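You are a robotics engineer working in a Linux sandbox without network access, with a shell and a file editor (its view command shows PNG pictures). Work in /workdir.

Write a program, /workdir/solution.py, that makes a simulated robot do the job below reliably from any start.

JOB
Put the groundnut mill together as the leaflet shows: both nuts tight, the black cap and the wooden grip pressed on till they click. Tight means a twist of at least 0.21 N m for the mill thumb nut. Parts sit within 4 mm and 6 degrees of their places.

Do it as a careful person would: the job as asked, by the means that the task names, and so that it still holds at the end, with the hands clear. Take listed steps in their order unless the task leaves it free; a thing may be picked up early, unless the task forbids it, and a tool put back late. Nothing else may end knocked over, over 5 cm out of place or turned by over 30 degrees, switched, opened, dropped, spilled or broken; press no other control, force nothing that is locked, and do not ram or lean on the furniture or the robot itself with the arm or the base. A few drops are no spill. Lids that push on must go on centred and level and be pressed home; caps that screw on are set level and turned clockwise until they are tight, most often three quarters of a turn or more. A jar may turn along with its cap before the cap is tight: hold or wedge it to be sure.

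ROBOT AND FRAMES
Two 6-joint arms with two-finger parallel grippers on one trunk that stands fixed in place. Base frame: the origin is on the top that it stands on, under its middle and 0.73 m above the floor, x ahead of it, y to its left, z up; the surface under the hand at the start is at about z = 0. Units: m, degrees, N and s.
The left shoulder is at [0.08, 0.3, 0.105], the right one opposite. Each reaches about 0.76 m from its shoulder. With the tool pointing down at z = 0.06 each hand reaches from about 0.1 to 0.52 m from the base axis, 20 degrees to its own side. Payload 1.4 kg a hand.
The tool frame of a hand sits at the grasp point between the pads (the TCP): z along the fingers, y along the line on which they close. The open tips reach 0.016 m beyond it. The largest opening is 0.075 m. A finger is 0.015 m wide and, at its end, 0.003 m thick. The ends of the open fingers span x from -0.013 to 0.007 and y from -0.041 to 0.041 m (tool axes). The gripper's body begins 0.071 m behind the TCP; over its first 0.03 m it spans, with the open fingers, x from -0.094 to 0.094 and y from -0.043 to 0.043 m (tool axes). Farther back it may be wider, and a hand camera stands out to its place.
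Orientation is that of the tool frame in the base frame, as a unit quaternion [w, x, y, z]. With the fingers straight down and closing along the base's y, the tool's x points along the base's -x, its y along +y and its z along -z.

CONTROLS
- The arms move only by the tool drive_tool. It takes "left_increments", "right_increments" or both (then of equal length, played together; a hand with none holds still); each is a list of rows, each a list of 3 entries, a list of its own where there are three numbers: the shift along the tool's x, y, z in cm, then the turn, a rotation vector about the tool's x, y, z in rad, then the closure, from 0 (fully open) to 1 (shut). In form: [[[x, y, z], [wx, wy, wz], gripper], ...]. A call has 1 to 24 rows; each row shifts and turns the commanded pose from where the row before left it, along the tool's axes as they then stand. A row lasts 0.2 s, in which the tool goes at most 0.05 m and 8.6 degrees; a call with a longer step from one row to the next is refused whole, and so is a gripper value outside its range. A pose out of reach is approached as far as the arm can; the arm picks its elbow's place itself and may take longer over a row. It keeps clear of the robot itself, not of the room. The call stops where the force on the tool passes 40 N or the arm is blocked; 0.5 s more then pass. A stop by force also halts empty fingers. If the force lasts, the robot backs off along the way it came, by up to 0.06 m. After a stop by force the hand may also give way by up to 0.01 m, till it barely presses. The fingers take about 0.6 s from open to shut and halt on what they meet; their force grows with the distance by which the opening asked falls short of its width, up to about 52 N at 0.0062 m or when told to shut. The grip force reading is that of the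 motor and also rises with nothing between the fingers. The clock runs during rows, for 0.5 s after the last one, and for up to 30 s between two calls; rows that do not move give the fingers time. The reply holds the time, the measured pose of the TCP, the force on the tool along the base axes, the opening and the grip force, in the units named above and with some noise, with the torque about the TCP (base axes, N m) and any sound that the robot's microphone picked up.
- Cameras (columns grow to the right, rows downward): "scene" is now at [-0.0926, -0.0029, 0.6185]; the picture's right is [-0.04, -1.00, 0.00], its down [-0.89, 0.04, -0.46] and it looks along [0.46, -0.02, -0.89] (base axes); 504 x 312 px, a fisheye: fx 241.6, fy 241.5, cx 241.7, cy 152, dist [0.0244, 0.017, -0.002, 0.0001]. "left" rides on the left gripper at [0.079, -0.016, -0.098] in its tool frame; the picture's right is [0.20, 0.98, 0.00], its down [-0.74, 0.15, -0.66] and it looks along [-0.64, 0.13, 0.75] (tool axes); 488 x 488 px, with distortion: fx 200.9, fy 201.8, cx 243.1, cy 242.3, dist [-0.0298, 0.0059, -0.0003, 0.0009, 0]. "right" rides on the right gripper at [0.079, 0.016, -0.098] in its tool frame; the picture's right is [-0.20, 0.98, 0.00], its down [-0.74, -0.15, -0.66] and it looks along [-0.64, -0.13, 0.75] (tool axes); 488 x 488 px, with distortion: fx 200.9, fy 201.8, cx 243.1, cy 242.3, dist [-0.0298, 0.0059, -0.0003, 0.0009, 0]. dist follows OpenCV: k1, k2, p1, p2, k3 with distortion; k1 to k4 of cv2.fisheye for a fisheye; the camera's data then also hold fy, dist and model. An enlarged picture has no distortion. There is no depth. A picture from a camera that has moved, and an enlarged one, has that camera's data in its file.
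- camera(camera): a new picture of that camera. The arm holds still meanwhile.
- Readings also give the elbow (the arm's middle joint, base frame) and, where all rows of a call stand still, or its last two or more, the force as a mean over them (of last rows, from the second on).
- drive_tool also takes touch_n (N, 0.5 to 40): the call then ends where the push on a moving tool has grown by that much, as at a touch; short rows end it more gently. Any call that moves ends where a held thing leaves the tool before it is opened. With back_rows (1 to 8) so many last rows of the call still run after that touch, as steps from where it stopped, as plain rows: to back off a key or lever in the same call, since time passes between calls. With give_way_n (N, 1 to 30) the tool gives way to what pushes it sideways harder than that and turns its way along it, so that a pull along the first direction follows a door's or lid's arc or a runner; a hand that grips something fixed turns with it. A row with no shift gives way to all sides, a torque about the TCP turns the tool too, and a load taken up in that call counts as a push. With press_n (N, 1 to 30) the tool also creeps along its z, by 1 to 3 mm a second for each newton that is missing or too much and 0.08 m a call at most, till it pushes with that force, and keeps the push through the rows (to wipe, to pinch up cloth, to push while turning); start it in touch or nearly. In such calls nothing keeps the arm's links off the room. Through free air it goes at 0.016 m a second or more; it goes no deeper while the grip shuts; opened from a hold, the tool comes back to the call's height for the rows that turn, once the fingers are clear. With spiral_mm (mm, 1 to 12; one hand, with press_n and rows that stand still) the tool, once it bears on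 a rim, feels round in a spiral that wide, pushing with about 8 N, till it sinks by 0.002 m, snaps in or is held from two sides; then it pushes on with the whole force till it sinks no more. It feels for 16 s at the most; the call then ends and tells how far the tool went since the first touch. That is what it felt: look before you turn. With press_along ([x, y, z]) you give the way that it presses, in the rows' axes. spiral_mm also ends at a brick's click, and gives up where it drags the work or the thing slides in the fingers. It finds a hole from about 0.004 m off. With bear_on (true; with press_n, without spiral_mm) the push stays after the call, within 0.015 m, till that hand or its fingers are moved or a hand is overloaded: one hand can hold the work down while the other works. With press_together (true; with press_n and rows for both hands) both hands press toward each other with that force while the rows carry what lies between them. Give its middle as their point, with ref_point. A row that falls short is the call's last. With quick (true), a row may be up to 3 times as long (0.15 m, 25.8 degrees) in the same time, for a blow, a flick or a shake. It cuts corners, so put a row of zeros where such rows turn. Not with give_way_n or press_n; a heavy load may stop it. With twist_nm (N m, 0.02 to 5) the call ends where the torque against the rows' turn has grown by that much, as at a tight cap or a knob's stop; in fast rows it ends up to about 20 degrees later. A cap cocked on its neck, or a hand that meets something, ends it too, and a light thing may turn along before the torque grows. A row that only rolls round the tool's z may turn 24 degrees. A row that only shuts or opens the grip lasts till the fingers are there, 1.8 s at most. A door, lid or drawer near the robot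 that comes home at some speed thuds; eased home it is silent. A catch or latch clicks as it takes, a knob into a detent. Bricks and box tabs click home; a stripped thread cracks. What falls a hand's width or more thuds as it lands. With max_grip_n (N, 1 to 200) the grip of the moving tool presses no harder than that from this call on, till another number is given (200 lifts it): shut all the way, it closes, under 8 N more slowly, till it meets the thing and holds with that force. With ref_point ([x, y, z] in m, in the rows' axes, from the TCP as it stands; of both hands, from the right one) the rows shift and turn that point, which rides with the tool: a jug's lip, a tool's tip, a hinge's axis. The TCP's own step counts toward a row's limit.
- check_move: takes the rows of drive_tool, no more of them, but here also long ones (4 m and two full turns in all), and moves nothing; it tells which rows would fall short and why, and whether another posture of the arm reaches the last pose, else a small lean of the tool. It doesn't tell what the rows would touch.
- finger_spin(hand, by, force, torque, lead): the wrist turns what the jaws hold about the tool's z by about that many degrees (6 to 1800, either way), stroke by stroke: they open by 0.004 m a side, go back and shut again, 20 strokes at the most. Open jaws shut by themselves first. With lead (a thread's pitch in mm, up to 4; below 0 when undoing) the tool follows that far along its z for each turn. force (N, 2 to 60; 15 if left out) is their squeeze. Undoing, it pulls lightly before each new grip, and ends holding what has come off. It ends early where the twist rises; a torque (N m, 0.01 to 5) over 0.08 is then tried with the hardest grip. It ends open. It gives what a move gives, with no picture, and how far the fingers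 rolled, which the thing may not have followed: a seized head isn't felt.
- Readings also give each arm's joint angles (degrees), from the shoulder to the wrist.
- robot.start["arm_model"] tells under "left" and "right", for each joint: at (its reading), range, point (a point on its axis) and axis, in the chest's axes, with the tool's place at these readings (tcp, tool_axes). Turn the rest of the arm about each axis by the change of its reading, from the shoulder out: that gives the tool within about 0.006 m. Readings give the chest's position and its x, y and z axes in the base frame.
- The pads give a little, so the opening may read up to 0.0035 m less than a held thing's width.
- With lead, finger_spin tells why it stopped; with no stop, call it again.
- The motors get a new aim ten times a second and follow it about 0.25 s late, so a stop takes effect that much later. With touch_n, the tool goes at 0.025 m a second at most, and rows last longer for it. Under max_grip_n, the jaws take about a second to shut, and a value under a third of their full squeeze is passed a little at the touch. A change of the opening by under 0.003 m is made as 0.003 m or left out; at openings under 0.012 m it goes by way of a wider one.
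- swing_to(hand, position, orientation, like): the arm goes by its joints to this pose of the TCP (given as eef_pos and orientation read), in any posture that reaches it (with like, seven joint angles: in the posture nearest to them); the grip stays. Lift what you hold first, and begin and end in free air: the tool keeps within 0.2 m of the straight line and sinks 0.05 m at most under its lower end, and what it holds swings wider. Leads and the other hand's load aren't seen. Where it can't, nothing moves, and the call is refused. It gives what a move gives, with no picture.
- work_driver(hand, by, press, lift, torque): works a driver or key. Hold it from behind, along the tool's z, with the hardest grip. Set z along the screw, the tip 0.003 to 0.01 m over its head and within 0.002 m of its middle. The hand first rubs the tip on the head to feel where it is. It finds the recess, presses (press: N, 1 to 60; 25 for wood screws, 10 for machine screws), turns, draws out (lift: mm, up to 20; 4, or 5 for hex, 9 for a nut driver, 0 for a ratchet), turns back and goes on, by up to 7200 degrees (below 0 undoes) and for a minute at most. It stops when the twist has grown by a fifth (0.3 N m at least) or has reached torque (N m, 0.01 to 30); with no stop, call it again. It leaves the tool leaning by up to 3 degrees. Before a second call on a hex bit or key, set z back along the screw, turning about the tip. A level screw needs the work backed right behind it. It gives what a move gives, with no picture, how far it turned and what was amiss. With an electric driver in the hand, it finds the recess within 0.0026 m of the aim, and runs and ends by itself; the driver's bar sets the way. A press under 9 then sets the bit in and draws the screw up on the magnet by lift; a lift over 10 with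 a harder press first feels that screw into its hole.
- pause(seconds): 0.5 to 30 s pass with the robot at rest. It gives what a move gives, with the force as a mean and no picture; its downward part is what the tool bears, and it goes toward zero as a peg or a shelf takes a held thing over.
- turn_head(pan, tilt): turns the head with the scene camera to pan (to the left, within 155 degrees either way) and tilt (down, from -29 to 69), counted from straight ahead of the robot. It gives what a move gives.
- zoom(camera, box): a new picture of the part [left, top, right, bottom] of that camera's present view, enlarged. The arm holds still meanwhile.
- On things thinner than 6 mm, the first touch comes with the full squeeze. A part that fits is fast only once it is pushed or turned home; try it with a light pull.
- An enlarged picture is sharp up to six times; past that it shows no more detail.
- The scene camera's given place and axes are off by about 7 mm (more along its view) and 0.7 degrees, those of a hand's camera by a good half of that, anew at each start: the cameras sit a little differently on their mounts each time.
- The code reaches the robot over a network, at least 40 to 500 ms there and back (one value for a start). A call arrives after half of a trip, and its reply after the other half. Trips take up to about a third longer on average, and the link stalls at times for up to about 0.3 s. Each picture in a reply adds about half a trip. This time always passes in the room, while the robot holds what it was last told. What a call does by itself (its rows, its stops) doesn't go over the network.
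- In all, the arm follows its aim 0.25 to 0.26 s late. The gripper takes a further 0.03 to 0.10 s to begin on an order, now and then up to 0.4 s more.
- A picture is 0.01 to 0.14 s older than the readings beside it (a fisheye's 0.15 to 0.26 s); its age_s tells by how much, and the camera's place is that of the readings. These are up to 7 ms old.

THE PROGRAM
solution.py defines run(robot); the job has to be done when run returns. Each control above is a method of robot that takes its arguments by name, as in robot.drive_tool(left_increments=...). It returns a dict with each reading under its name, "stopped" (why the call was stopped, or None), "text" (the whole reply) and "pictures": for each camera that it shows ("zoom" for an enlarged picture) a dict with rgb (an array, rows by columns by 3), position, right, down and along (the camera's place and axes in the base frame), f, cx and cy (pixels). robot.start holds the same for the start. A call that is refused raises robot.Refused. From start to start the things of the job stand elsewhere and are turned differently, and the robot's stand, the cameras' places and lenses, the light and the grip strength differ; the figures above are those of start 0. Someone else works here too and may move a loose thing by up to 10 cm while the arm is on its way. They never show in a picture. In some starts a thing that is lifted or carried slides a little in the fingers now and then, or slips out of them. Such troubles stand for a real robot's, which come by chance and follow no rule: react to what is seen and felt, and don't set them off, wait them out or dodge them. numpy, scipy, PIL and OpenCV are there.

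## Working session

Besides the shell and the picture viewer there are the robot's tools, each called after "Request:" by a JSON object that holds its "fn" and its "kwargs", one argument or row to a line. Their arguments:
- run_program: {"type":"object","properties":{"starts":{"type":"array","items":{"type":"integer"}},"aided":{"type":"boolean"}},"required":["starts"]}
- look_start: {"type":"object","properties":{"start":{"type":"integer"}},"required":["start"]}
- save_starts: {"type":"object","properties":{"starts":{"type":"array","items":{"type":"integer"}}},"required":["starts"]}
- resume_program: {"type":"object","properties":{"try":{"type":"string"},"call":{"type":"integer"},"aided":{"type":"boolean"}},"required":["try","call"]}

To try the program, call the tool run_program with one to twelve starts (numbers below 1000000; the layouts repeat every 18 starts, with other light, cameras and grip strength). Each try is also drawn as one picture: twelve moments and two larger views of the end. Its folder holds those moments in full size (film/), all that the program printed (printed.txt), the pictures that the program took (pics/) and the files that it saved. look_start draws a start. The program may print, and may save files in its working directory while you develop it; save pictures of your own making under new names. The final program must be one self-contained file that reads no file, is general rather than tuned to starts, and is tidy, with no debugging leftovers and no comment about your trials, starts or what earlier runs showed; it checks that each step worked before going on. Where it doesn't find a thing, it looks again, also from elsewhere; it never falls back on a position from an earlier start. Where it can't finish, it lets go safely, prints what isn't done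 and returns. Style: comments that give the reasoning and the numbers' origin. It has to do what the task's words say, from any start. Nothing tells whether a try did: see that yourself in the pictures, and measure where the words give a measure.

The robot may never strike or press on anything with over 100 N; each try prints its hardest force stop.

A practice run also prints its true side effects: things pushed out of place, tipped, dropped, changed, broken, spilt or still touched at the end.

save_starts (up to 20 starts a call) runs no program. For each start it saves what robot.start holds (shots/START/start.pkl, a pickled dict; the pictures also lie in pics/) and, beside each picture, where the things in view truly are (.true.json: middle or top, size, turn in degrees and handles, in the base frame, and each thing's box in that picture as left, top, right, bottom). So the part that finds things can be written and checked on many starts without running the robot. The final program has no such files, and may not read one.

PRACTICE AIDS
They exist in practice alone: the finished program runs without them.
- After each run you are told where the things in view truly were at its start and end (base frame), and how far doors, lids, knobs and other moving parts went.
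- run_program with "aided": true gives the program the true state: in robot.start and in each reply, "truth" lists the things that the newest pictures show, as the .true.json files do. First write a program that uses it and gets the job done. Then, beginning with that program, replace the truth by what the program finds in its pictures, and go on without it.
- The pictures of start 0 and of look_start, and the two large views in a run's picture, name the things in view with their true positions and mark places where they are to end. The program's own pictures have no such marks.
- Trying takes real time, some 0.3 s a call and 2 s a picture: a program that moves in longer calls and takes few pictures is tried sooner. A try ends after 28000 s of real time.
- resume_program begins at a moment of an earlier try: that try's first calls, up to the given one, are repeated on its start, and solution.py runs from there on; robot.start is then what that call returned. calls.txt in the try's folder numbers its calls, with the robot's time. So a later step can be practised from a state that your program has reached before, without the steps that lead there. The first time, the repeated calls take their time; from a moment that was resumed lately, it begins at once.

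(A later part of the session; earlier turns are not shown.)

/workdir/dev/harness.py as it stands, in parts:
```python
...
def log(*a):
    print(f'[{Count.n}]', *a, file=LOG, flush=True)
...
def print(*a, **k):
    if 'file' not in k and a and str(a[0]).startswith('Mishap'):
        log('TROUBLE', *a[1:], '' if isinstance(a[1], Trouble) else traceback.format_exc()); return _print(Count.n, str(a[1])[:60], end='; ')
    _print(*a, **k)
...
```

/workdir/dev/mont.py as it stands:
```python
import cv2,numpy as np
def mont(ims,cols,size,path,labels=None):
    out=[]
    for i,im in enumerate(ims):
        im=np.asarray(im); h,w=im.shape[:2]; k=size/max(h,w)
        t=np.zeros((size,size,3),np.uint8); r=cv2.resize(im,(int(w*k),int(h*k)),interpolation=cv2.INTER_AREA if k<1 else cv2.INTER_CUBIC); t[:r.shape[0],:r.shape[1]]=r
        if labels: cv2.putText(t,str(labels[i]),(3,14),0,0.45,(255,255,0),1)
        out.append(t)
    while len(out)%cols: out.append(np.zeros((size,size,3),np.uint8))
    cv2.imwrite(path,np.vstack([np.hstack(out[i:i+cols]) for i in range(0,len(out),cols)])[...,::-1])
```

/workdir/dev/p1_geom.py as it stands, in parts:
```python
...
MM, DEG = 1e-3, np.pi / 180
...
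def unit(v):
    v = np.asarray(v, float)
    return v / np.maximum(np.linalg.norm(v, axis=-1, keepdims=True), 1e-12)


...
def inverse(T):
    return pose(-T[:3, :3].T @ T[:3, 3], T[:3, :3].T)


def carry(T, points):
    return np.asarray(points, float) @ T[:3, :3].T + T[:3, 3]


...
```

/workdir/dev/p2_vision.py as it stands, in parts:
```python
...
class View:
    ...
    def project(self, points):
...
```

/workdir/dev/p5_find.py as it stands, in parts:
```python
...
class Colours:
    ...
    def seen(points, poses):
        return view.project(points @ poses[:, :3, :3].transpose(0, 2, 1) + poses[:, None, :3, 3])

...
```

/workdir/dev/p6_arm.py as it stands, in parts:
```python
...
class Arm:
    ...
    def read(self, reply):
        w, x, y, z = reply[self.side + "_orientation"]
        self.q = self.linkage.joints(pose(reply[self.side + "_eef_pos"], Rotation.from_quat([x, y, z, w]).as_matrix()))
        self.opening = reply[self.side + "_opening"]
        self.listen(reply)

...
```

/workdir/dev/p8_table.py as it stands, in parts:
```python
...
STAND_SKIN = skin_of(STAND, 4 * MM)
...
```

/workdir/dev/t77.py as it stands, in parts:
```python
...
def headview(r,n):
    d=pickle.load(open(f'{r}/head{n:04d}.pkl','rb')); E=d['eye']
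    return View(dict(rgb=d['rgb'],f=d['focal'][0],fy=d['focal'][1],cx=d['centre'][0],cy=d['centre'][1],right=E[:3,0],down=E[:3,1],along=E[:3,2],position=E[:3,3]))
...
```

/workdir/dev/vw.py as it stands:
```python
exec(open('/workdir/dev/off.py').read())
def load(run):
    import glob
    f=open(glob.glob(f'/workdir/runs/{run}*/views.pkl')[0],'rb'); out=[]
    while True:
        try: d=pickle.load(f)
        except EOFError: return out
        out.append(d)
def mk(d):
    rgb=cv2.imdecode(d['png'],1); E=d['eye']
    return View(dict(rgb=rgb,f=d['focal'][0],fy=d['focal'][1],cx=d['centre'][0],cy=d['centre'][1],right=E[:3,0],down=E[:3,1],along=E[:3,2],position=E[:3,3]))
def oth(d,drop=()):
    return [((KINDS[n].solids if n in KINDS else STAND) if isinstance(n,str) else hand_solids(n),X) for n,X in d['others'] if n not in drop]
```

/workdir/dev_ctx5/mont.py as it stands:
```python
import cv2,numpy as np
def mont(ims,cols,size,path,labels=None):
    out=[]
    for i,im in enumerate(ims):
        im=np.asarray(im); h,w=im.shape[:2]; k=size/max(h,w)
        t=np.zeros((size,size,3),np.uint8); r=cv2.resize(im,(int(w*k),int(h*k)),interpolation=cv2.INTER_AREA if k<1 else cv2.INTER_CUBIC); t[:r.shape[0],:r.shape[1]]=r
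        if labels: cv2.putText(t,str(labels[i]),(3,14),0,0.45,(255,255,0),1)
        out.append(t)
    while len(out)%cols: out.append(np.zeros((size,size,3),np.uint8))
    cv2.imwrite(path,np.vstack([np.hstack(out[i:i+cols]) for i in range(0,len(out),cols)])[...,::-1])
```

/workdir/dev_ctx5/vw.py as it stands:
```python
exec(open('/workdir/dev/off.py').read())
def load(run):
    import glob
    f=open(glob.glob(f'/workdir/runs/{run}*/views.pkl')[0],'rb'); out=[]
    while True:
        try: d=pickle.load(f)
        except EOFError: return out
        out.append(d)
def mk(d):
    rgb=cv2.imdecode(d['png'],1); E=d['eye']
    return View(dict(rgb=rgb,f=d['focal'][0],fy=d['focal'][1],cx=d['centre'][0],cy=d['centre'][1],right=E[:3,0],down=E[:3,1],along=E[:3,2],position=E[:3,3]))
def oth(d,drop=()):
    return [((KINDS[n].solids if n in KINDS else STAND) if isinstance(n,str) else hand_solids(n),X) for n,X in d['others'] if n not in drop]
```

```bash
cd /workdir/dev; cat > t83.py <<'E'
from vw import *
import re,glob
for run in ('041_start26','041_start50','041_start48','041_start43','041_start47'):
    L=open(glob.glob(f'/workdir/runs/{run}/log.txt')[0]).read()
    forks=[int(n) for n in re.findall(r'\[(\d+)\] FORK',L)]; bad=[int(n) for n in re.findall(r'\[(\d+)\] TROUBLE .*make out',L)]
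    out=[];seen=set()
    for d in load(run):
        if d['who']=='get_bearings' and any(0<d['n']-f<22 for f in forks) and d['n'] not in seen:
            seen.add(d['n'])
            pts=carry(inverse(d['eye']),carry(d['P'],STAND_SKIN))
            fr=np.mean(unit(pts)[:,2]>np.cos(50*DEG))
            out.append(f"{d['n']}{d['arm'][0][0]}:{fr:.2f}{'X' if d['n'] in bad else ''}")
    print(run,forks,' '.join(out))
E
python t83.py; sed -n 1,200p p2_vision.py | grep -n "def \|class " 
```

```text
041_start26 [722, 742, 761, 783] 724l:0.01 728l:0.02 732l:0.03 733l:0.03 734l:0.03 735l:0.03X 739l:0.96 741l:0.95 744l:0.01 747l:0.02 751l:0.03 752l:0.03 753l:0.03 754l:0.03X 758l:0.96 760l:0.95 763l:0.01 764l:0.01 765l:0.01 766l:0.01 769l:0.02 773l:0.03 774l:0.03 775l:0.03 776l:0.02X 780l:0.96 782l:0.95 785l:0.01 790l:0.02 793l:0.03 794l:0.03 795l:0.03 796l:0.03 800l:0.03 801l:0.03
041_start50 [662, 690, 830, 842, 852, 862, 872] 664l:0.45 665l:0.45 666l:0.45 667l:0.47 671l:0.54 672l:0.54 673l:0.53 674l:0.55 677l:0.64 678l:0.64 680l:0.49 681l:0.49 682l:0.50 683l:0.47 692l:0.03 696l:0.04 700l:0.07 704l:0.04 710l:0.97 834l:0.01 835l:0.01 836l:0.01 837l:0.01X 839l:0.91 841l:0.97 844l:0.01 845l:0.01 846l:0.01 847l:0.01X 849l:0.93 851l:0.97 854l:0.01 855l:0.01 856l:0.01 857l:0.01X 859l:0.92 861l:0.96 864l:0.01 865l:0.01 866l:0.01 867l:0.01X 869l:0.95 871l:0.94 874l:0.01 875l:0.01 876l:0.01 877l:0.01X
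041_start48 [689] 691l:0.01 694l:0.01 695l:0.01 696l:0.02 697l:0.01 701l:0.02 702l:0.02 703l:0.02 704l:0.02 710l:0.03
041_start43 [663] 665l:0.01 670l:0.02 675l:0.03 676l:0.03 677l:0.03 678l:0.02 684l:0.04
041_start47 [696] 700l:0.00 704l:0.01 708l:0.02 709l:0.02 710l:0.02 711l:0.01 715l:0.04 716l:0.04 717l:0.04
6:class View:
9:    def __init__(self, picture, eye=None):
21:    def project(self, points):
35:    def inside(self, pixels, margin=0):
38:    def box_around(self, points):
46:    def pick(self, image, pixels, beyond):
52:    def sample(self, image, pixels):
58:def visible_edges(view, solids, T, others, spacing=5.0):
73:def edge_normals(view, points, along):
79:def edge_profiles(view, pixels, tangent, normal, reach):
96:def fit(views, solids, T, others=(), spread=(5 * MM, 3 * DEG), prior=None, reach=4 * MM, pivot=None):
144:def edge_strengths(view, solids, T, others):
152:def slide_to_edges(view, solids, T, others, reach):
175:def locate(view, solids, T, others, spread, reach, pivot=None, wide=False):
```

```bash
cd /workdir/dev; W=260 ./lg 041_start53 255 430 "   sag|  drive|learn|get_bearings|see_lean|second_eye|travel|see_peg|PEG|OBS" | head -60; cat t77.py | head -20
```

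```text
[255] see_hold bridge sup 0.72 d [ 0.05 -0.09 0.35] r [0.06 0.08 0.25]
[258] see_hold bridge sup 0.70 d [ 0.1 -0.14 0.28] r [0.01 0.06 0.33]
[259] see_hold bridge sup 0.68 d [0.03 0. 0.17] r [-0.05 -0. 0.21]
[261] see_hold bridge sup 0.66 d [ 0.11 -0.1 0.18] r [0.03 0.03 0.27]
[266] see_hold bridge sup 0.69 d [ 0.09 -0.01 0.16] r [0.04 0.03 0.24]
[268] see_hold bridge sup 0.69 d [ 0.05 -0.1 0.12] r [ 0.01 -0.05 0.39]
[270] see_hold bridge sup 0.65 d [ 0.14 -0.13 0.13] r [0.09 0.25 0.44]
[270] LOWERED True -1.7
[274] RISE bridge 0.5 sup 0.75 TRUE [405, 71, 153] yaw -90 tilt 0
[274] #### saved 7 cpu 83
[274] === TAKE nut right merit 1.37 at [ 538.86 -195.74 9.49] head 10 tilt 28 -> head 60 tilt 28 pt [ 0. 0. 13.] twist 0 skew 0 [260. 50.]
[278] sight nut sup 0.49 d [-0.61 -0.33 -1.47] r [-0.17 0.52 0.03]
[278] sight nut sup 0.47 d [-1.22 -0.35 -1.1 ] r [-0.02 -0.36 -0.01]
[278] sight nut sup 0.41 d [ 0.11 -0.3 -1.94] r [-0.22 0.46 0. ]
[278] reconsider nut sup 0.49 d [-0.09 -0.01 0.05] r [-0.07 0.34 -0.02]
[278] reconsider nut sup 0.21 d [-0.63 -0.08 0.59] r [ 0.23 0.19 -2.33]
[278] reconsider nut sup 0.16 d [ 0.02 0.05 -0.03] r [-0.01 0.01 0.24]
[278] reconsider nut sup 0.22 d [-0.23 0.05 0.3 ] r [-0.15 -0.01 0.03]
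[278] reconsider nut sup 0.49 d [-0.08 -0.02 0.04] r [-0.06 0.36 -0.01]
[280] sight nut sup 0.47 d [ 0.2 -1.62 -0.1 ] r [-0. 0.09 -0. ]
[280] sight nut sup 0.38 d [ 0.08 -1.63 -0.04] r [ 0.04 -0.27 -0.02]
[280] sight nut sup 0.38 d [ 0.61 -1.61 -0.42] r [-0.08 0.14 -0.02]
[282] sight nut sup 0.50 d [-0.5 0.7 0.04] r [-0.08 0.06 0. ]
[282] sight nut sup 0.40 d [-0.8 0.67 0.15] r [ 0.07 -0.43 0.07]
[282] sight nut sup 0.33 d [ 0.04 0.72 -0.25] r [-0.04 0.11 -0.01]
[288] TROUBLE the nut has slipped out of the fingers 
[289] === TAKE nut left merit 0.98 at [284.19 -97.12 9.49] head -60 tilt 22 -> head -30 tilt 22 pt [ 0. 0. 13.] twist 0 skew 0 SEAT
[294] sight nut sup 0.48 d [-3.63 -2.09 4.07] r [0.31 0.23 0. ]
[294] sight nut sup 0.45 d [-4.06 -1.46 4.35] r [-0.43 -0.16 -0.02]
[294] sight nut sup 0.44 d [-3.26 -2.64 3.81] r [0.45 0.19 0. ]
[294] reconsider nut sup 0.48 d [-0.04 0.05 0.03] r [0.2 0.24 0.05]
[294] reconsider nut sup 0.21 d [-0.71 0.65 0.13] r [-0.13 -0.13 0.42]
[294] reconsider nut sup 0.20 d [-0.2 0.21 0.29] r [-0.2 0.25 -0.61]
[294] reconsider nut sup 0.22 d [-0.49 0.94 1.03] r [ 0.03 -0.32 0.03]
[294] reconsider nut sup 0.48 d [-0.04 0.04 0.01] r [0.2 0.23 0.01]
[297] sight nut sup 0.46 d [ 0.19 0.12 -0.4 ] r [ 0.04 -0.01 -0. ]
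[297] sight nut sup 0.38 d [-0.1 0.56 -0.26] r [-0.19 -0.1 -0.03]
[297] sight nut sup 0.35 d [ 0.48 -0.29 -0.75] r [ 0.13 -0.05 0.05]
[299] sight nut sup 0.46 d [ 0.89 0.51 -0.44] r [-0. 0.04 -0.02]
[299] sight nut sup 0.36 d [ 0.83 0.61 -0.42] r [-0.33 -0.18 -0.07]
[299] sight nut sup 0.37 d [ 1.15 0.21 -0.8 ] r [0.05 0.06 0.02]
[305] see_hold nut sup 0.44 d [-0.73 0.46 -0.23] r [ 0.11 0.01 -0.04]
[305] see_hold nut sup 0.44 d [-0.73 0.47 -0.22] r [ 0.08 0. -0.03]
[305] see_hold nut sup 0.44 d [-0.73 0.47 -0.22] r [ 0.08 -0.01 -0.03]
[305] see_hold nut sup 0.44 d [-0.73 0.47 -0.22] r [ 0.08 -0.01 -0.03]
[307] see_hold nut sup 0.50 d [-0.79 0.41 0.12] r [ 0.8 -3.2 -0.29]
[311] see_hold nut sup 0.57 d [-0.62 0.28 -0.23] r [ 0.08 1.11 -0.03]
[315] see_hold nut sup 0.57 d [-0.97 0.32 0.16] r [ 0.28 0.97 -0.12]
[318] see_hold nut sup 0.57 d [-0.79 0.33 -0.04] r [ 0.18 1.26 -0.07]
[320] see_hold nut sup 0.56 d [-1.06 0.37 0.35] r [-0.07 2.57 0.03]
[320] LOWERED True -0.2
[324] RISE nut 7.5 sup 0.62 TRUE [279, -101, 10] yaw -102 tilt 0 [534, -202, 10] yaw -133 tilt 0
[324] SWIVEL left 119 30
[326] RISE nut 6.7 sup 0.59 TRUE [279, -101, 10] yaw -102 tilt 0 [534, -202, 10] yaw -133 tilt 0
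[401] RISE nut -0.7 sup 0.66 TRUE [279, -101, 10] yaw -102 tilt 0 [534, -202, 10] yaw -133 tilt 0
[401] #### saved 8 cpu 107
[408] SURVEY [409.88 74.29] [('holder', [516, -97]), ('crank', [541, 110]), ('grip', [248, -151]), ('collar', [306, -25]), ('cap', [412, -110]), ('nut', [529, -242])]
[408] TRUTH [('paste bowl', [406, 71, 47], 0), ('mill spindle', [406, 70, 124], 0), ('lower burr', [406, 71, 70], 0), ('upper burr', [406, 71, 88], 0), ('feed worm', [405, 70, 115], 0), ('mill hopper', [406, 71, 120], 0), ('bridge bar', [405, 71, 153], 0), ('s
[408] === TAKE nut right merit 0.95 at [ 528.99 -242.19 9.5 ] head 10 tilt 34 -> head 40 tilt 34 pt [ 0. 0. 13.] twist 0 skew 0 SEAT
[411] sight nut sup 0.36 d [ 4.49 -2.09 -6.94] r [ 0.25 -0.42 0.03]
exec(open('/workdir/dev/vw.py').read())
import glob
def headview(r,n):
    d=pickle.load(open(f'{r}/head{n:04d}.pkl','rb')); E=d['eye']
    return View(dict(rgb=d['rgb'],f=d['focal'][0],fy=d['focal'][1],cx=d['centre'][0],cy=d['centre'][1],right=E[:3,0],down=E[:3,1],along=E[:3,2],position=E[:3,3]))
def ev(view,solids,T,others):
    p,a=visible_edges(view,solids,T,others)
    if len(p)<5: return 0
    return float((edge_profiles(view,*edge_normals(view,p,a),2)[0].max(1)-0.3).sum())
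if __name__=='__main__':
  for r in sorted(glob.glob('/workdir/runs/03[68]_start*')):
    S=pickle.load(open(r+'/state_1.pkl','rb'))['d']['stand']
    seen=set()
    for d in load(r.split('/')[-1]):
        if d['who']!='see_hold' or d['name']!='spindle' or d['n'] in seen: continue
        seen.add(d['n'])
        if len(seen)>3: break
        v=mk(d); O=oth(d); tool=S@inverse([X for n,X in d['others'] if n=='stand'][0]); views=[v]
        if os.path.exists(f"{r}/head{d['n']:04d}.pkl"):
            h=headview(r,d['n']); h.eye=inverse(tool)@h.eye; views.append(h)
```

```bash
cd /workdir/dev; W=260 ./lg 041_start53 283 288 "   sag|learn"; W=260 ./lg 041_start53 409 425 "   sag|learn|  drive"; cat > t84.py <<'E'
from t77 import *
from mont import mont
r='/workdir/runs/041_start53'
ims=[]
for n in (14,408,421):
    v=headview(r,n); S=pickle.load(open(r+'/state_8.pkl','rb')); v.eye=S['head']['eye']
    im=v.rgb.copy()
    for p,c in (((539,-197,10),(0,255,0)),((529,-242,10),(255,0,0))):
        u=v.project(np.array([p])*MM)[0]; cv2.circle(im,tuple(int(x) for x in u),22,c,1)
    u=v.project(np.array([[0.535,-0.22,0.01]]))[0].astype(int)
    ims.append(im[u[1]-90:u[1]+90,u[0]-90:u[0]+90])
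ims+=[cv2.imread(f)[...,::-1] for f in sorted(glob.glob(r+'/f0411_sight*'))+sorted(glob.glob(r+'/f0278_sight*'))]
mont(ims,3,400,'/tmp/m.png',['']*len(ims))
E
python t84.py
```

```text
[283] drive r 2 [ 533.3 -202.8 14.9] F [-8 -2 0] M [0.02 0.05 0.02] o 47.3 g 0 
[284] drive r 2 [ 535. -201.9 16. ] F [-8 -3 0] M [ 0.1 -0.01 -0.02] o 47.3 g 0 
[285] drive r 2 [ 532.7 -202.3 14.7] F [7 1 2] M [0.1 0.07 0.08] o 47.3 g 0 
[286] drive r 2 [ 532.7 -202.3 15. ] F [6 2 0] M [0.05 0.06 0.02] o 47.3 g 0 
[287] drive r 1 [ 532. -201.8 14.7] F [6 1 0] M [0.03 0.04 0.05] o 28.6 g 50 
[288] drive r 7 [ 527.5 -202.8 70.7] F [2 0 0] M [-0.02 -0.01 0.03] o 0.0 g 39 7 (right hand): the held thing left the tool 
[288] TROUBLE the nut has slipped out of the fingers 
[410] travel right q [ 6. 65. 79. 45. -0. -2.] t 5.9
[411] sight nut sup 0.36 d [ 4.49 -2.09 -6.94] r [ 0.25 -0.42 0.03]
[411] sight nut sup 0.34 d [ 3.43 -2.19 -5.74] r [ 0.13 -0.17 -0.02]
[411] sight nut sup 0.38 d [ 5.19 -2.05 -7.83] r [ 0.14 0.29 -0.01]
[411] reconsider nut sup 0.38 d [ 0.16 0.03 -0.09] r [ 0.18 -0.39 0.02]
[411] reconsider nut sup 0.28 d [-0.38 -0.02 0.23] r [-0.02 -0.4 -0.54]
[411] reconsider nut sup 0.23 d [ 0.99 0.04 -0.62] r [-0.06 0. -1.69]
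[411] reconsider nut sup 0.49 d [-4.58 0.27 2.88] r [ 0.02 -0.18 -0.01]
[411] reconsider nut sup 0.37 d [ 0.14 0.03 -0.06] r [ 0.2 -0.29 0.05]
[414] sight nut sup 0.29 d [ 3.46 -0.17 -1.78] r [-0.02 -0.28 -0.03]
[414] sight nut sup 0.30 d [-0.42 -0.37 0.47] r [-0.03 -0.05 -0.01]
[414] sight nut sup 0.28 d [ 4.16 -0.15 -2.06] r [-0.07 0.1 -0. ]
[414] TROUBLE the nut is not where it was 
[415] travel right q [ -1. 130. 75. 40. -1. 1.] t 3.2
[421] SURVEY [409.88 74.29] [('holder', [516, -97]), ('crank', [541, 110]), ('grip', [248, -151]), ('collar', [306, -25]), ('cap', [412, -110]), ('nut', [534, -245])]
[421] TRUTH [('paste bowl', [406, 71, 47], 0), ('mill spindle', [406, 70, 124], 0), ('lower burr', [406, 71, 70], 0), ('upper burr', [406, 71, 88], 0), ('feed worm', [405, 70, 115], 0), ('mill hopper', [406, 71, 120], 0), ('bridge bar', [405, 71, 153], 0), ('s
[421] TROUBLE no arm can bring the nut from where it lies 
[421] TROUBLE no arm can bring the nut from where it lies 
[421] TROUBLE no arm can bring the nut from where it lies 
[421] TROUBLE no arm can bring the nut from where it lies 
[421] TROUBLE no arm can bring the nut from where it lies 
[421] TROUBLE no arm can bring the nut from where it lies 
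[421] TROUBLE no arm can bring the nut from where it lies 
[421] TROUBLE no arm can bring the nut from where it lies 
[421] TROUBLE no arm can bring the nut from where it lies 
[421] TROUBLE no arm can bring the nut from where it lies 
[421] TROUBLE no arm can bring the nut from where it lies 
[421] TROUBLE no arm can bring the nut from where it lies 
[421] TROUBLE no arm can bring the nut from where it lies 
[421] Traceback (most recent call last):
```

View /tmp/m.png

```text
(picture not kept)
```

```bash
cd /workdir/dev; cat p5_find.py
```

```text
# ----------------------------------------------------------------------------
# Finding things on the table by colour, outline and edges.
# ----------------------------------------------------------------------------
def stitched(tiles, focal=850.0):
    """One picture from enlarged pictures that a camera took without moving."""
    ends = [(np.array([[0, 0], t["rgb"].shape[1::-1]]) - [t["cx"], t["cy"]]) / t["f"] for t in tiles]
    low, high = np.min(ends, (0, 1)), np.max(ends, (0, 1))
    size = tuple(int(n) for n in (high - low) * focal)
    total, weight = 0, 1e-6
    for tile in tiles:
        k = focal / tile["f"]
        warp = np.c_[np.eye(2) * k, -low * focal - k * np.array([tile["cx"], tile["cy"]])]
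        ramps = [np.minimum(np.arange(n) + 1, n - np.arange(n)) for n in tile["rgb"].shape[:2]]
        share = cv2.warpAffine(np.minimum.outer(*ramps).astype(np.float32) ** 2, warp, size)[..., None]
        total += share * cv2.warpAffine(tile["rgb"], warp, size, borderMode=cv2.BORDER_REPLICATE)
        weight += share
    return dict(tiles[0], rgb=(total / weight).astype(np.uint8), f=focal, cx=-low[0] * focal, cy=-low[1] * focal)


class Colours:
    """Sorts a view's pixels by their colour against the green table's, which
    cancels the camera's cast and the light. warm is log(red / green), cool is
    log(blue / green) and bright is log(green), each less the table's."""

    def __init__(self, view):
        log = cv2.GaussianBlur(view.log, (0, 0), 0.7)
        r, g, b = log.transpose(2, 0, 1)
        green = (g - r > 0.07) & (2 * g - r - b > 0.08) & (g > 3.6)
        r, g, b = (log - (np.median(log[green], 0) if green.any() else 0)).transpose(2, 0, 1)
        self.warm, self.cool, self.bright = r - g, b - g, g
        self.blank = view.rgb.max(2) == 0
        # Measured (warm, cool): table within 0.06 of nought, greys (0.17, 0.1 to 0.2),
        # wood (0.42, -0.1 to -0.25), brass (0.38, -0.67), red paint (0.9, 0.1).
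        red = self.warm > 0.6
        gold = ~red & (self.cool < -0.38) & (self.warm > 0.12)
        wood = ~red & ~gold & (self.warm > 0.29) & (self.cool < 0.03)
        # Black gloss mirrors the table's green, but darker than any shadow.
        self.table = ~gold & (0.7 * self.warm + 0.3 * self.cool < 0.085) & (self.bright > -0.8)
        grey = ~(red | gold | wood | self.table | self.blank)
        self.masks = {"red": red, "gold": gold, "wood": wood,
                      "light": grey & (self.bright > -0.65), "dark": grey & (self.bright < -0.15)}


def silhouette(view, scene, grown=0):
    """The pixels that the scene's solids cover, widened by `grown` pixels."""
    mask = np.zeros((view.height, view.width), np.uint8)
    for solids, T in scene:
        for solid in solids:
            points = carry(T, solid.hull())
            if np.max((points - view.eye[:3, 3]) @ view.eye[:3, 2]) > 0.01:
                cv2.fillConvexPoly(mask, cv2.convexHull(np.round(view.project(points)).astype(np.int32)), 1)
    return cv2.dilate(mask, np.ones((2 * grown + 1,) * 2, np.uint8)) > 0


def outline_match(view, image, kind, poses, fine=True):
    """For each pose, the image's mean within the part's outline less that just
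    outside it. For an image that is 1 on the part's colour, a true pose gives about 1."""
    def seen(points, poses):
        return view.project(points @ poses[:, :3, :3].transpose(0, 2, 1) + poses[:, None, :3, 3])

    scores = view.pick(image, seen(kind.patch if fine else kind.core, poses), 0.5).mean(1)
    likely = scores > (0 if fine else 0.55)
    angles = np.linspace(0, 2 * np.pi, 33 if fine else 13)[1:]
    ways = np.c_[np.cos(angles), np.sin(angles)]
    corners = seen(kind.corners, poses[likely])
    rim = np.take_along_axis(corners, np.argmax(corners @ ways.T, 1)[..., None], 1)
    rim = np.concatenate([rim, (rim + np.roll(rim, 1, 1)) / 2], 1)
    ways = np.vstack([ways, unit(ways + np.roll(ways, 1, 0))])
    scale = view.focal[0] / np.linalg.norm(poses[likely, :3, 3] - view.eye[:3, 3], axis=1)
    scores[likely] -= view.pick(image, rim + ways * scale[:, None, None] * (2 if fine else 5) * MM, 0.5).mean(1)
    return np.where(likely, scores, 0)


def grid(low, high, step):
    x, y = np.meshgrid(*[np.arange(a, b + step / 2, step) for a, b in zip(low[:2], high[:2])])
    return np.c_[x.ravel(), y.ravel(), 0 * x.ravel()]


def search(view, colours, kind, rest, low, high, known, count=1):
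    """Looks for a part that rests on the table in the pose `rest`, at any turn,
    with its middle between the corners low and high. `known` is the scene of
    things already placed. Returns (score, pose) for the likely spots, best first."""
    image = colours.masks[kind.colour].astype(np.float32)
    image[silhouette(view, known, 1) | colours.blank] = 0.5
    middle = carry(rest, kind.middle)
    period = kind.period if rest[2, 2] ** 2 > 0.9 else 2 * np.pi
    yaws = np.arange(0, period + 1e-6, min(7 * MM / kind.size, 15 * DEG))
    spots = grid(low, high, np.clip(kind.size / 10, 3 * MM, 7 * MM)) + middle[2] * UP
    # Only spots near a rim of the right colour can hold the part.
    span = int(kind.size * view.focal[0] / length(spots.mean(0) - view.eye[:3, 3])) | 1
    share = view.pick(cv2.blur((image > 0.7).astype(np.float32), (span, span)), view.project(spots), 0)
    spots = spots[(share > 0.04) & (view.pick(cv2.dilate(colours.table.astype(np.uint8), np.ones((3 * span,) * 2)),
                                             view.project(spots), 0) > 0)]
    if len(spots) == 0:
        return []
    poses = np.tile([upright((0, 0, 0), yaw) @ shifted(rest, -middle) for yaw in yaws], (len(spots), 1, 1, 1))
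    poses[..., :3, 3] += spots[:, None]
    scores = np.stack([outline_match(view, image, kind, poses[:, j], False) for j in range(len(yaws))], 1)
    found = []
    while len(found) < 14 and scores.max() > 0.25 and sum(f[0] > 1.35 for f in found) < count:
        i, j = np.unravel_index(np.argmax(scores), scores.shape)
        # Trying the other quarter turns too tells the ends and sides of a nearly even part apart.
        quarters = range(int(round((yaws[-1] - yaws[0]) / (np.pi / 2))) or 1)
        starts = [turned_about(poses[i, j], n * np.pi / 2 * UP, spots[i]) for n in quarters]
        found.append(max((judged(view, colours, image, kind, T, known) for T in starts), key=lambda f: f[0]))
        scores[np.linalg.norm(spots - spots[i], axis=1) < kind.size + 8 * MM] = 0
    return sorted(found, key=lambda f: -f[0])


def judged(view, colours, image, kind, T, known):
    """Fits the part's edges from T. The score adds outline and edges, each up to
    1, and takes off for a grey of the wrong shade."""
    for step in (3 * MM, 2 * MM, 1 * MM):
        turns = (0, -0.7, 0.7) if kind.period or abs(T[2, 2]) < 0.9 else (0,)
        near = np.array([shifted(turned_about(T, UP * n * step / kind.size, carry(T, kind.middle)), by)
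                         for by in grid([-step] * 2, [step] * 2, step) for n in turns])
        scores = outline_match(view, image, kind, near)
        T = near[np.argmax(scores)]
    if scores.max() < 0.3:
        return float(scores.max()), T
    spread = ([3 * MM, 3 * MM, 0.3 * MM], [0.2 * DEG, 0.2 * DEG, 5 * DEG])
    T, support, _ = max((fit([view], kind.solids, T, known, spread, reach=reach * MM) for reach in (1.5, 4)),
                        key=lambda f: f[1])
    if kind.bore:
        # The bore is what tells a burr from the cooker's discs of the same size.
        support = (support + edge_strengths(view, kind.bore, T, known).mean()) / 2
    score = outline_match(view, image, kind, T[None])[0] + support
    if kind.shade is not None:
        pixels = view.project(carry(T, kind.patch))
        pixels = pixels[view.pick(image, pixels, 0) > 0.7]
        if len(pixels):
            cool, bright = (np.percentile(view.pick(i, pixels, 0), 60) for i in (colours.cool, colours.bright))
            score -= max(abs(cool - kind.shade[0]) - 0.03, 0) * 6 + max(abs(bright - kind.shade[1]) - 0.25, 0) * 2
    return float(score), T
```

```bash
cd /workdir/dev; cat plan17.py off.py; grep -n "def box_around" -A8 p2_vision.py; sed -n 170,185p p2_vision.py; ./slips 041 2>/dev/null | tail -20
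```

```text
# offline: survey + plan every layout with teleporting arms
exec(open('/workdir/dev/off.py').read())
import json, glob, time, multiprocessing as mp
cv2.setNumThreads(1)
ALL=[0,1,2,3,4,6,7,8,9,10,11,12,13,14,15,16,17]
class Fake:
    def __init__(s,n): s.start=pickle.load(open(f'/workdir/shots/{n}/start.pkl','rb'))
def make(n):
    L=pickle.load(open(glob.glob(f'/workdir/runs/00[89]_start{n}/log.pkl')[0],'rb'))
    J=Assembler(Fake(n))
    J.head=View(L['wide']); J.head_view=lambda p=None: View(stitched(L['tiles']),J.head.eye)
    for a in J.arms: a.q=PARK.copy()
    J.survey()
    if os.environ.get('SEED'):
        rng=np.random.default_rng([n,int(os.environ['SEED'])])
        tr=json.load(open(f'/workdir/shots/{n}/pics/000_scene.true.json'))['things']
        ds=[np.array(t['centre'][:2])-p.middle[:2] for t in tr for p in J.loose if NAMES.get(p.name)==t['name'] and p.name!='nut']
        by=pose(np.r_[np.median(ds,0)+rng.normal(0,0.003,2),0])
        J.stand,J.head.eye,J.clutter=by@J.stand,by@J.head.eye,carry(by,J.clutter); J.left_edge+=by[1,3]; J.fixtures=cKDTree(J.clutter)
        for p in J.loose: p.T=by@p.T
        for a in J.arms: a.offsets=rng.normal(0,[.3,.3,.3,2,2,3])*DEG; a.drift=rng.normal(0,0.003,3)
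    return J
f = lambda T: 'h%.0f t%.0f' % (np.arctan2(-T[0, 1], T[1, 1]) / DEG, np.arccos(-T[2, 2]) / DEG)
def go(J,arm,goal,gap):
    if is_tucked(arm): arm.q=PARK.copy()
    goal=arm.joints(goal) if np.ndim(goal)==2 else goal
    nodes=J.space(arm).route(arm,goal,gap,J.load_points(arm)); arm.q=goal; return len(nodes)
def do(J,part,m,out):
    t=time.time(); arm=m.arm; other=J.arms[arm is J.arms[0]]; legs=[]
    try:
        if not is_parked(other): legs.append(go(J,other,PARK,WIDEST))
        if at_foot(other,part): other.q=tucking(other)[-1]; legs.append(' TUCK')
        part.T=m.source; way=approach(part.name,m.grasp,part.T)
        legs.append(go(J,arm,shifted(part.T@m.grasp.start,1.3*way),m.grasp.gap))
        J.hold=Hold(arm,part,m.grasp,inverse(m.grasp.tool)); arm.q=arm.joints(shifted(part.T@m.grasp.start,0.058*UP))
        if m.seat:
            legs.append(go(J,arm,J.hold.tool_for(m.at(m.seat.top+15*MM,m.twist)),m.grasp.width))
        else:
            legs.append(go(J,arm,J.hold.tool_for(shifted(m.target,0.035*UP)),m.grasp.width))
    except Trouble as e: legs.append('!! '+str(e))
    if m.seat:
        part.T=m.at(m.seat.height); J.loose.remove(part); J.fitted.append(part); arm.q=arm.joints(m.at(m.seat.top+12*MM,m.twist)@m.grasp.tool)
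    else:
        part.T=m.target; part.reach=1.0; part.staged+=1; arm.q=arm.joints(shifted(m.target@m.grasp.tool,approach(part.name,m.grasp,m.target)))
    J.hold=None
    if m.merit<0.35 or not m.seat or part.name in('grip','crank') or any(isinstance(l,str) for l in legs): out.append(f"{part.name[:7]}:{arm.side[0]}{'' if m.seat else '>'}{' '+f(m.target@m.grasp.tool) if m.seat and part.name in('grip',) else ''}{' skew%.0f'%(length(turn_of(inverse(m.grasp.start)@m.grasp.tool))/DEG) if np.abs(m.grasp.start-m.grasp.tool).max()>1e-6 else ''} {m.merit:.2f}"+''.join(l for l in legs if isinstance(l,str))+(' (%.0fs)'%(time.time()-t) if time.time()-t>5 else ''))
def job(n):
    out=[]; t0=time.process_time()
    try:
        J=make(n); out.append('missing %s'%[k for k in KINDS if k!='plate' and J.missing(k)>0])
        for step in range(13):
            J.daring=0.0; tries=0
            if step==2 and J.missing('grip'): J.loose.append(Part('grip',pickle.load(open('/workdir/runs/029_start0/state_12.pkl','rb'))['loose'][-1][1])); print(J.loose[-1].middle)
            for part,m in iter(J.early_move,None): out.append('EARLY'); do(J,part,m,out)
            while len(J.fitted)==step:
                part=J.named(SEATS[step].name)[0]
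                try: m=J.choose_move(part,step)
                except Trouble:
                    out.append('DARING'); tries+=1
                    if tries>2: raise
                    continue
                do(J,part,m,out)
            if step==CAP:
                while abs(J.astray)>2.5*DEG:
                    a,tools=J.best_fork(32,8); out+=['fork %s %.0f'%(a.side[0],J.astray/DEG)]*bool(abs(J.astray)>0.15)
                    hub=J.fitted[CRANK].T[:3,3]; J.fitted[CRANK].T=turned_about(J.fitted[CRANK].T,swing(*((T[:3,3]-hub)*[1,1,0] for T in tools[[0,-1]])),hub)
            if step==9: J.fitted[1].T=upright(J.fitted[1].T[:3,3],np.random.default_rng(n).uniform(0,1.05))
            if SEATS[step].name=='nut':
                a,tools=J.widest_swivel(J.fitted[step]); out+=[f'swivel {a.side[0]} {len(tools)*7}']*(len(tools)<10)
        J.fitted[CRANK].T=J.stand@DROOPING; a,c=J.best_clamp()
        J.fitted[CRANK].T=turned_about(J.fitted[CRANK].T,0.1*UP,J.stand[:3,3]); b,tools=J.best_fork(57,28.4)
        o=J.arms[a is J.arms[0]]
        go(J,o,PARK,WIDEST); go(J,a,J.stand @ DROOPING @ c @ pose((0, 0, -0.06)),WIDEST)
    except Exception as e: out.append('FAIL '+str(e))
    _print(n,'cpu %.0f'%(time.process_time()-t0),' | '.join(out),flush=True)
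if __name__=='__main__':
    mp.Pool(2).map(job,[int(a) for a in sys.argv[1:]] or ALL,1)
import pickle,sys,os
os.environ['OMP_NUM_THREADS']='1'
os.chdir('/tmp')
src=open('/workdir/solution.py').read()
exec(src[:src.index('def run(robot)')])
sys.path.insert(0,'/workdir/dev'); from mont import mont
def log(*a): pass
fit=_fit; locate=_locate
38:    def box_around(self, points):
39-        """A square box for zoom that holds the points, as far as the picture goes."""
40-        pixels = np.clip(self.project(points), 0, [self.width, self.height])
41-        side = int(np.clip(np.ptp(pixels, axis=0).max(), 84, self.height))  # 84 px: six times enlarged
42-        corner = (pixels.min(0) + pixels.max(0) - side) / 2
43-        left, top = np.clip(corner, 0, [self.width - side, self.height - side]).astype(int).tolist()
44-        return [left, top, left + side, top + side]
45-
46-    def pick(self, image, pixels, beyond):
    match = (across / (across + 0.04 ** 2 + 4 * lengthwise)).mean(1)
    best = int(np.argmax(match))
    return shifted(T, view.eye[:3, :2] @ (shifts[best] * depth / view.focal)), float(match[best])


def locate(view, solids, T, others, spread, reach, pivot=None, wide=False):
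    """Fits a model that may be up to `reach` from T: across the view, and if the
    search is `wide`, along it too. Returns its pose and support."""
    hull = carry(T, hull_of(solids))
    line = hull.mean(0) - view.eye[:3, 3]
    # Depths are so close together that the model's outline moves by about 1.5 mm from one to the next.
    count = int(reach / length(line) * np.ptp(hull, axis=0).max() / (3 * MM)) + 1 if wide else 0
    slid = sorted((slide_to_edges(view, solids, shifted(T, unit(line) * reach * n / max(count, 1)), others, reach)
                   for n in range(-count, count + 1)), key=lambda start: -start[1])
    return max((fit([view], solids, start, others, spread, T, 3 * MM, pivot)[:2]
                for start in [T] + [start for start, _ in slid[:3]]), key=lambda f: f[1])
/041_start28 [279] bridge at [384, 23, 69] -> ['[388, 19, 7], 0']
/041_start36 [115] lower burr at [137, -31, 76] -> ['[153, -39, 8], 0']
/041_start43 [716] grip at [366, -161, 132] -> ['[334, -201, 13], 86']
/041_start47 [245] bridge at [181, 97, 83] -> ['[203, 105, 7], 0']
/041_start53 [288] nut at [528, -203, 71] -> ['[279, -101, 10], 0', '[534, -202, 10], 0']
```

```bash
cd /workdir/dev; cat slips; for p in 02 03 040; do ./slips $p 2>/dev/null; done; cat main_drop.py; sed -n 15,60p p3_models.py
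```

```text
#!/usr/bin/env python
# slips RUNPREFIX : every loss of a part, where it happened and how the part lay afterwards
import sys,glob,re
N={'bowl':'paste bowl','spindle':'mill spindle','worm':'feed worm','hopper':'mill hopper','bridge':'bridge bar','collar':'spacer collar','crank':'mill crank','nut':'mill thumb nut','cap':'spindle cap','grip':'crank grip'}
for d in sorted(sum((glob.glob('/workdir/runs/'+a+'*') for a in sys.argv[1:]),[])):
    L=open(d+'/log.txt').read().split('\n'); part=None
    for i,l in enumerate(L):
        m=re.search(r'=== TAKE (.*?) (left|right)',l)
        if m: part=m[1]
        if 'drive' in l and 'left the tool' in l:
            nxt=next((x for x in L[i:] if ' TRUTH ' in x),'')
            pos=re.search(r'\[([^\[\]]*)\] F',l)[1].split()
            print(d[-12:],l.split()[0],part,'at',[round(float(p)) for p in pos],'->',re.findall("'%s', ([^)]*)\\)"%N.get(part,part),nxt))
s/026_start1 [128] upper burr at [101, 103, 83] -> []
/036_start14 [139] upper burr at [335, -28, 66] -> ['[338, -31, 11], 0']
/036_start14 [330] bridge at [175, -17, 66] -> ['[183, -27, 7], 0']
s/036_start3 [490] crank at [512, 42, 72] -> ['[509, 37, 21], 0']
s/036_start4 [175] worm at [213, -108, 91] -> ['[229, -91, 17], 0']
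s/036_start4 [241] hopper at [408, 203, 253] -> ['[477, 279, 36], 52']
/037_start12 [28] bowl at [472, 326, 77] -> ['[474, 326, 17], 0']
/037_start13 [514] worm at [209, -15, 77] -> ['[210, 91, 17], 0']
/038_start29 [172] worm at [296, -115, 128] -> ['[302, -104, 17], 0']
/038_start29 [687] grip at [228, -14, 63] -> ['[241, -20, 13], 86']
def topple(job, part, angle):
    best = None
    for arm in job.arms:
        grasps = grasps_for(part); space = job.space(arm, [part])
        picks, sources = job.pick_merits(space, arm, part.name, part.T, grasps)
        i = best_pair(picks, picks, grasps)[0]
        if best is None or picks[i] > best.merit: best = Move(picks[i], arm, grasps[i], sources[i], sources[i])
    job.move = best; job.take(part, best); arm, hold = best.arm, job.hold
    rng = np.random.default_rng(Count.n); space = job.space(arm)
    for T in job.free_spots(part, np.eye(4))[::3]:
        for k in range(12):
            a = rng.uniform(0, 6.3)
            P = upright(T[:3, 3], rng.uniform(0, 6.3)); P = turned_about(P, angle * DEG * np.array([np.cos(a), np.sin(a), 0]), carry(P, part.kind.middle))
            P = shifted(P, (0.05 - carry(P, part.kind.skin)[:, 2].min()) * UP)
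            if space.merit(arm, hold.tool_for(P)[None], WIDEST)[0] > 0.3:
                job.travel(arm, hold.tool_for(P)); arm.set_gap(WIDEST); job.recover(); return
    raise Trouble('no place to topple')
def erect(job, name):
    step = [s.name for s in SEATS].index(name)
    for _ in range(4):
        if job.hold: job.resume_move()
        if job.missing(name): job.survey()
        if job.missing(name): job.look_around(name)
        bad = [p for p in job.named(name) if p.toppled]
        log('STATE', name, [(np.round(p.middle * 1000), round(np.arccos(p.T[2, 2]) / DEG)) for p in job.named(name)], 'TRUE', true(name))
        if not bad: return
        part = bad[0]; t = time.time(); ways = job.seat_ways(part, step); d = job.direct_move(part, part.T, step, ways)
        m = job.staging_move(part, step, ways)
        log('PLAN', name, 'direct', d and d.merit, 'staging', m and (m.merit, np.arccos(m.target[2, 2]) / DEG), 't %.0f' % (time.time() - t))
        if m is None: return
        job.move, job.failures = m, 0; job.take(part, m); job.resume_move()
        job.forget(part); job.lost.pop()
def run(robot):
    robot = Spy(robot)
    job = Assembler(robot); job.begin(); job.do_step(0)
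    for name in ('spindle', 'hopper', 'cap', 'nut', 'collar', 'worm', 'upper burr'):
        try:
            job.persist(lambda: job.named(name) or job.survey()); job.persist(lambda: topple(job, job.named(name)[0] if job.named(name) or job.survey() or 1 else 0, 20 if name == 'spindle' else 60), tries=2)
            if name == 'spindle': job.do_step(1)
            else: job.persist(erect, job, name, tries=4)
        except Exception:
            log(traceback.format_exc()); print('FAILED', name)
            try: job.withdraw()
            except Exception: job.hold = None
    job.withdraw()
HOLDER = [box(-40, 40, -35, 35, 0, 45, "wood")]

MODELS = {
    "bowl": [Lathe([(50.9, 0), (56.1, 33, 0), (56.4, 34), (52.8, 34), (48.3, 3.6), (18.5, 3.6), (18.5, 22.3),
                    (16.4, 22.3), (16.4, 0)], colour="light")],
    "spindle": [Lathe([(3.5, 0, 0), (5, 1.5), (5, 160), (0, 160)]),
                Lathe([(3.5, 176, 0), (3.5, 184.3, 0), (2, 187), (0, 187)]), prism(hexagon(8.5), 160, 174.2),
                Block(np.c_[hexagon(8.5), [174.2] * 6], np.c_[hexagon(6.6), [176] * 6])],
    "lower burr": [Lathe([(27.9, 0), (27.9, 15), (5.5, 15), (5.5, 0)], colour="dark")],
    "upper burr": [Lathe([(5.5, 0), (27.9, 0), (27.9, 15), (13, 15), (13, 19), (11, 21), (5.5, 21), (5.5, 0, 0)],
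                         colour="light")],
    "worm": [Lathe([(7.3, 0), (9.5, 0), (9.5, 34), (5.6, 34), (5.6, 1.7), (7.3, 0, 0)], colour="light"),
             Lathe([(9.5, 3, 0), (12.1, 5, 0), (12.1, 27, 0), (9.5, 30, 0)], colour="light", outline=False)],
    "hopper": [Lathe([(23.5, 0), (52.9, 34.1), (52.9, 46), (49.3, 46), (49.3, 34.2), (21, 0)], colour="red")],
    "bridge": [box(-62, -10, -7.1, 7.1, 0.6, 13.3, "light"), box(10, 62, -7.1, 7.1, 0.6, 13.3, "light")],
    "nut": [Lathe([(5.3, 0), (8.7, 0), (8.7, 6, 0), (14.7, 6), (14.7, 18.2, 0), (14, 19), (4, 19), (4, 1.3),
                   (5.3, 0, 0)], colour="gold")],
    "collar": [Lathe([(6.8, 0), (11, 0), (11, 30), (6.8, 30), (5.4, 28.6), (5.4, 1.4), (6.8, 0, 0)], colour="light")],
    "crank": [Lathe([(12.3, 0), (12.3, 14.3), (4.6, 14.3), (4.6, 0, 0)], colour="red"),
              box(11, 83, -6.8, 6.8, 0.7, 10.6, "red"),
              Lathe([(0, 0), (12, 0), (12, 14.5), (0, 14.5)], (PIN, 0), "red"),
              Lathe([(4, 14.5), (4, 38.3, 0), (2.3, 41), (0, 41)], (PIN, 0))],
    "cap": [Lathe([(0, 0), (11, 0), (11, 16), (6.5, 19.7, 0), (0, 20)], colour="dark")],
    "grip": [Lathe([(0, 0), (11, 0, 0), (11.8, 1), (11.8, 28, 0), (14.2, 42, 0), (12, 54.3, 0), (8, 56, 0),
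                    (0, 56)], colour="wood")],
}
for end in (-1, 1):
    MODELS["hopper"] += [Lathe([(5.2, 26), (11, 26), (11, 52), (5.2, 52), (5.2, 26.1, 0)], (end * POST, 0), "red"),
                         box(*sorted([end * 51, end * 62]), -5.4, 5.4, 35, 46, "red")]
for x, bore in ((-POST, 5.3), (0, 5.9), (POST, 5.3)):
    MODELS["bridge"].append(Lathe([(12, 0), (12, 14), (bore, 14), (bore, 0)], (x, 0), "light"))


def hand_solids(opening):
    """What of its own hand the hand camera sees, a little oversize (tool axes)."""
    solids = [box(-94, 13, -52, 52, -101, -62)]
    for s in (-1, 1):
        def section(x0, x1, thick, z):
            y = s * (opening / MM / 2 - 0.6)
            return [(x0, y, z), (x1, y, z), (x1, y + s * thick, z), (x0, y + s * min(thick, 9), z)]
        knuckle = section(-18, 8.5, 7, -5)
        solids += [Block(section(-2, 8, 4, 17), knuckle), Block(knuckle, section(-62, 11, 28, -62))]
    return solids


class Kind:
```

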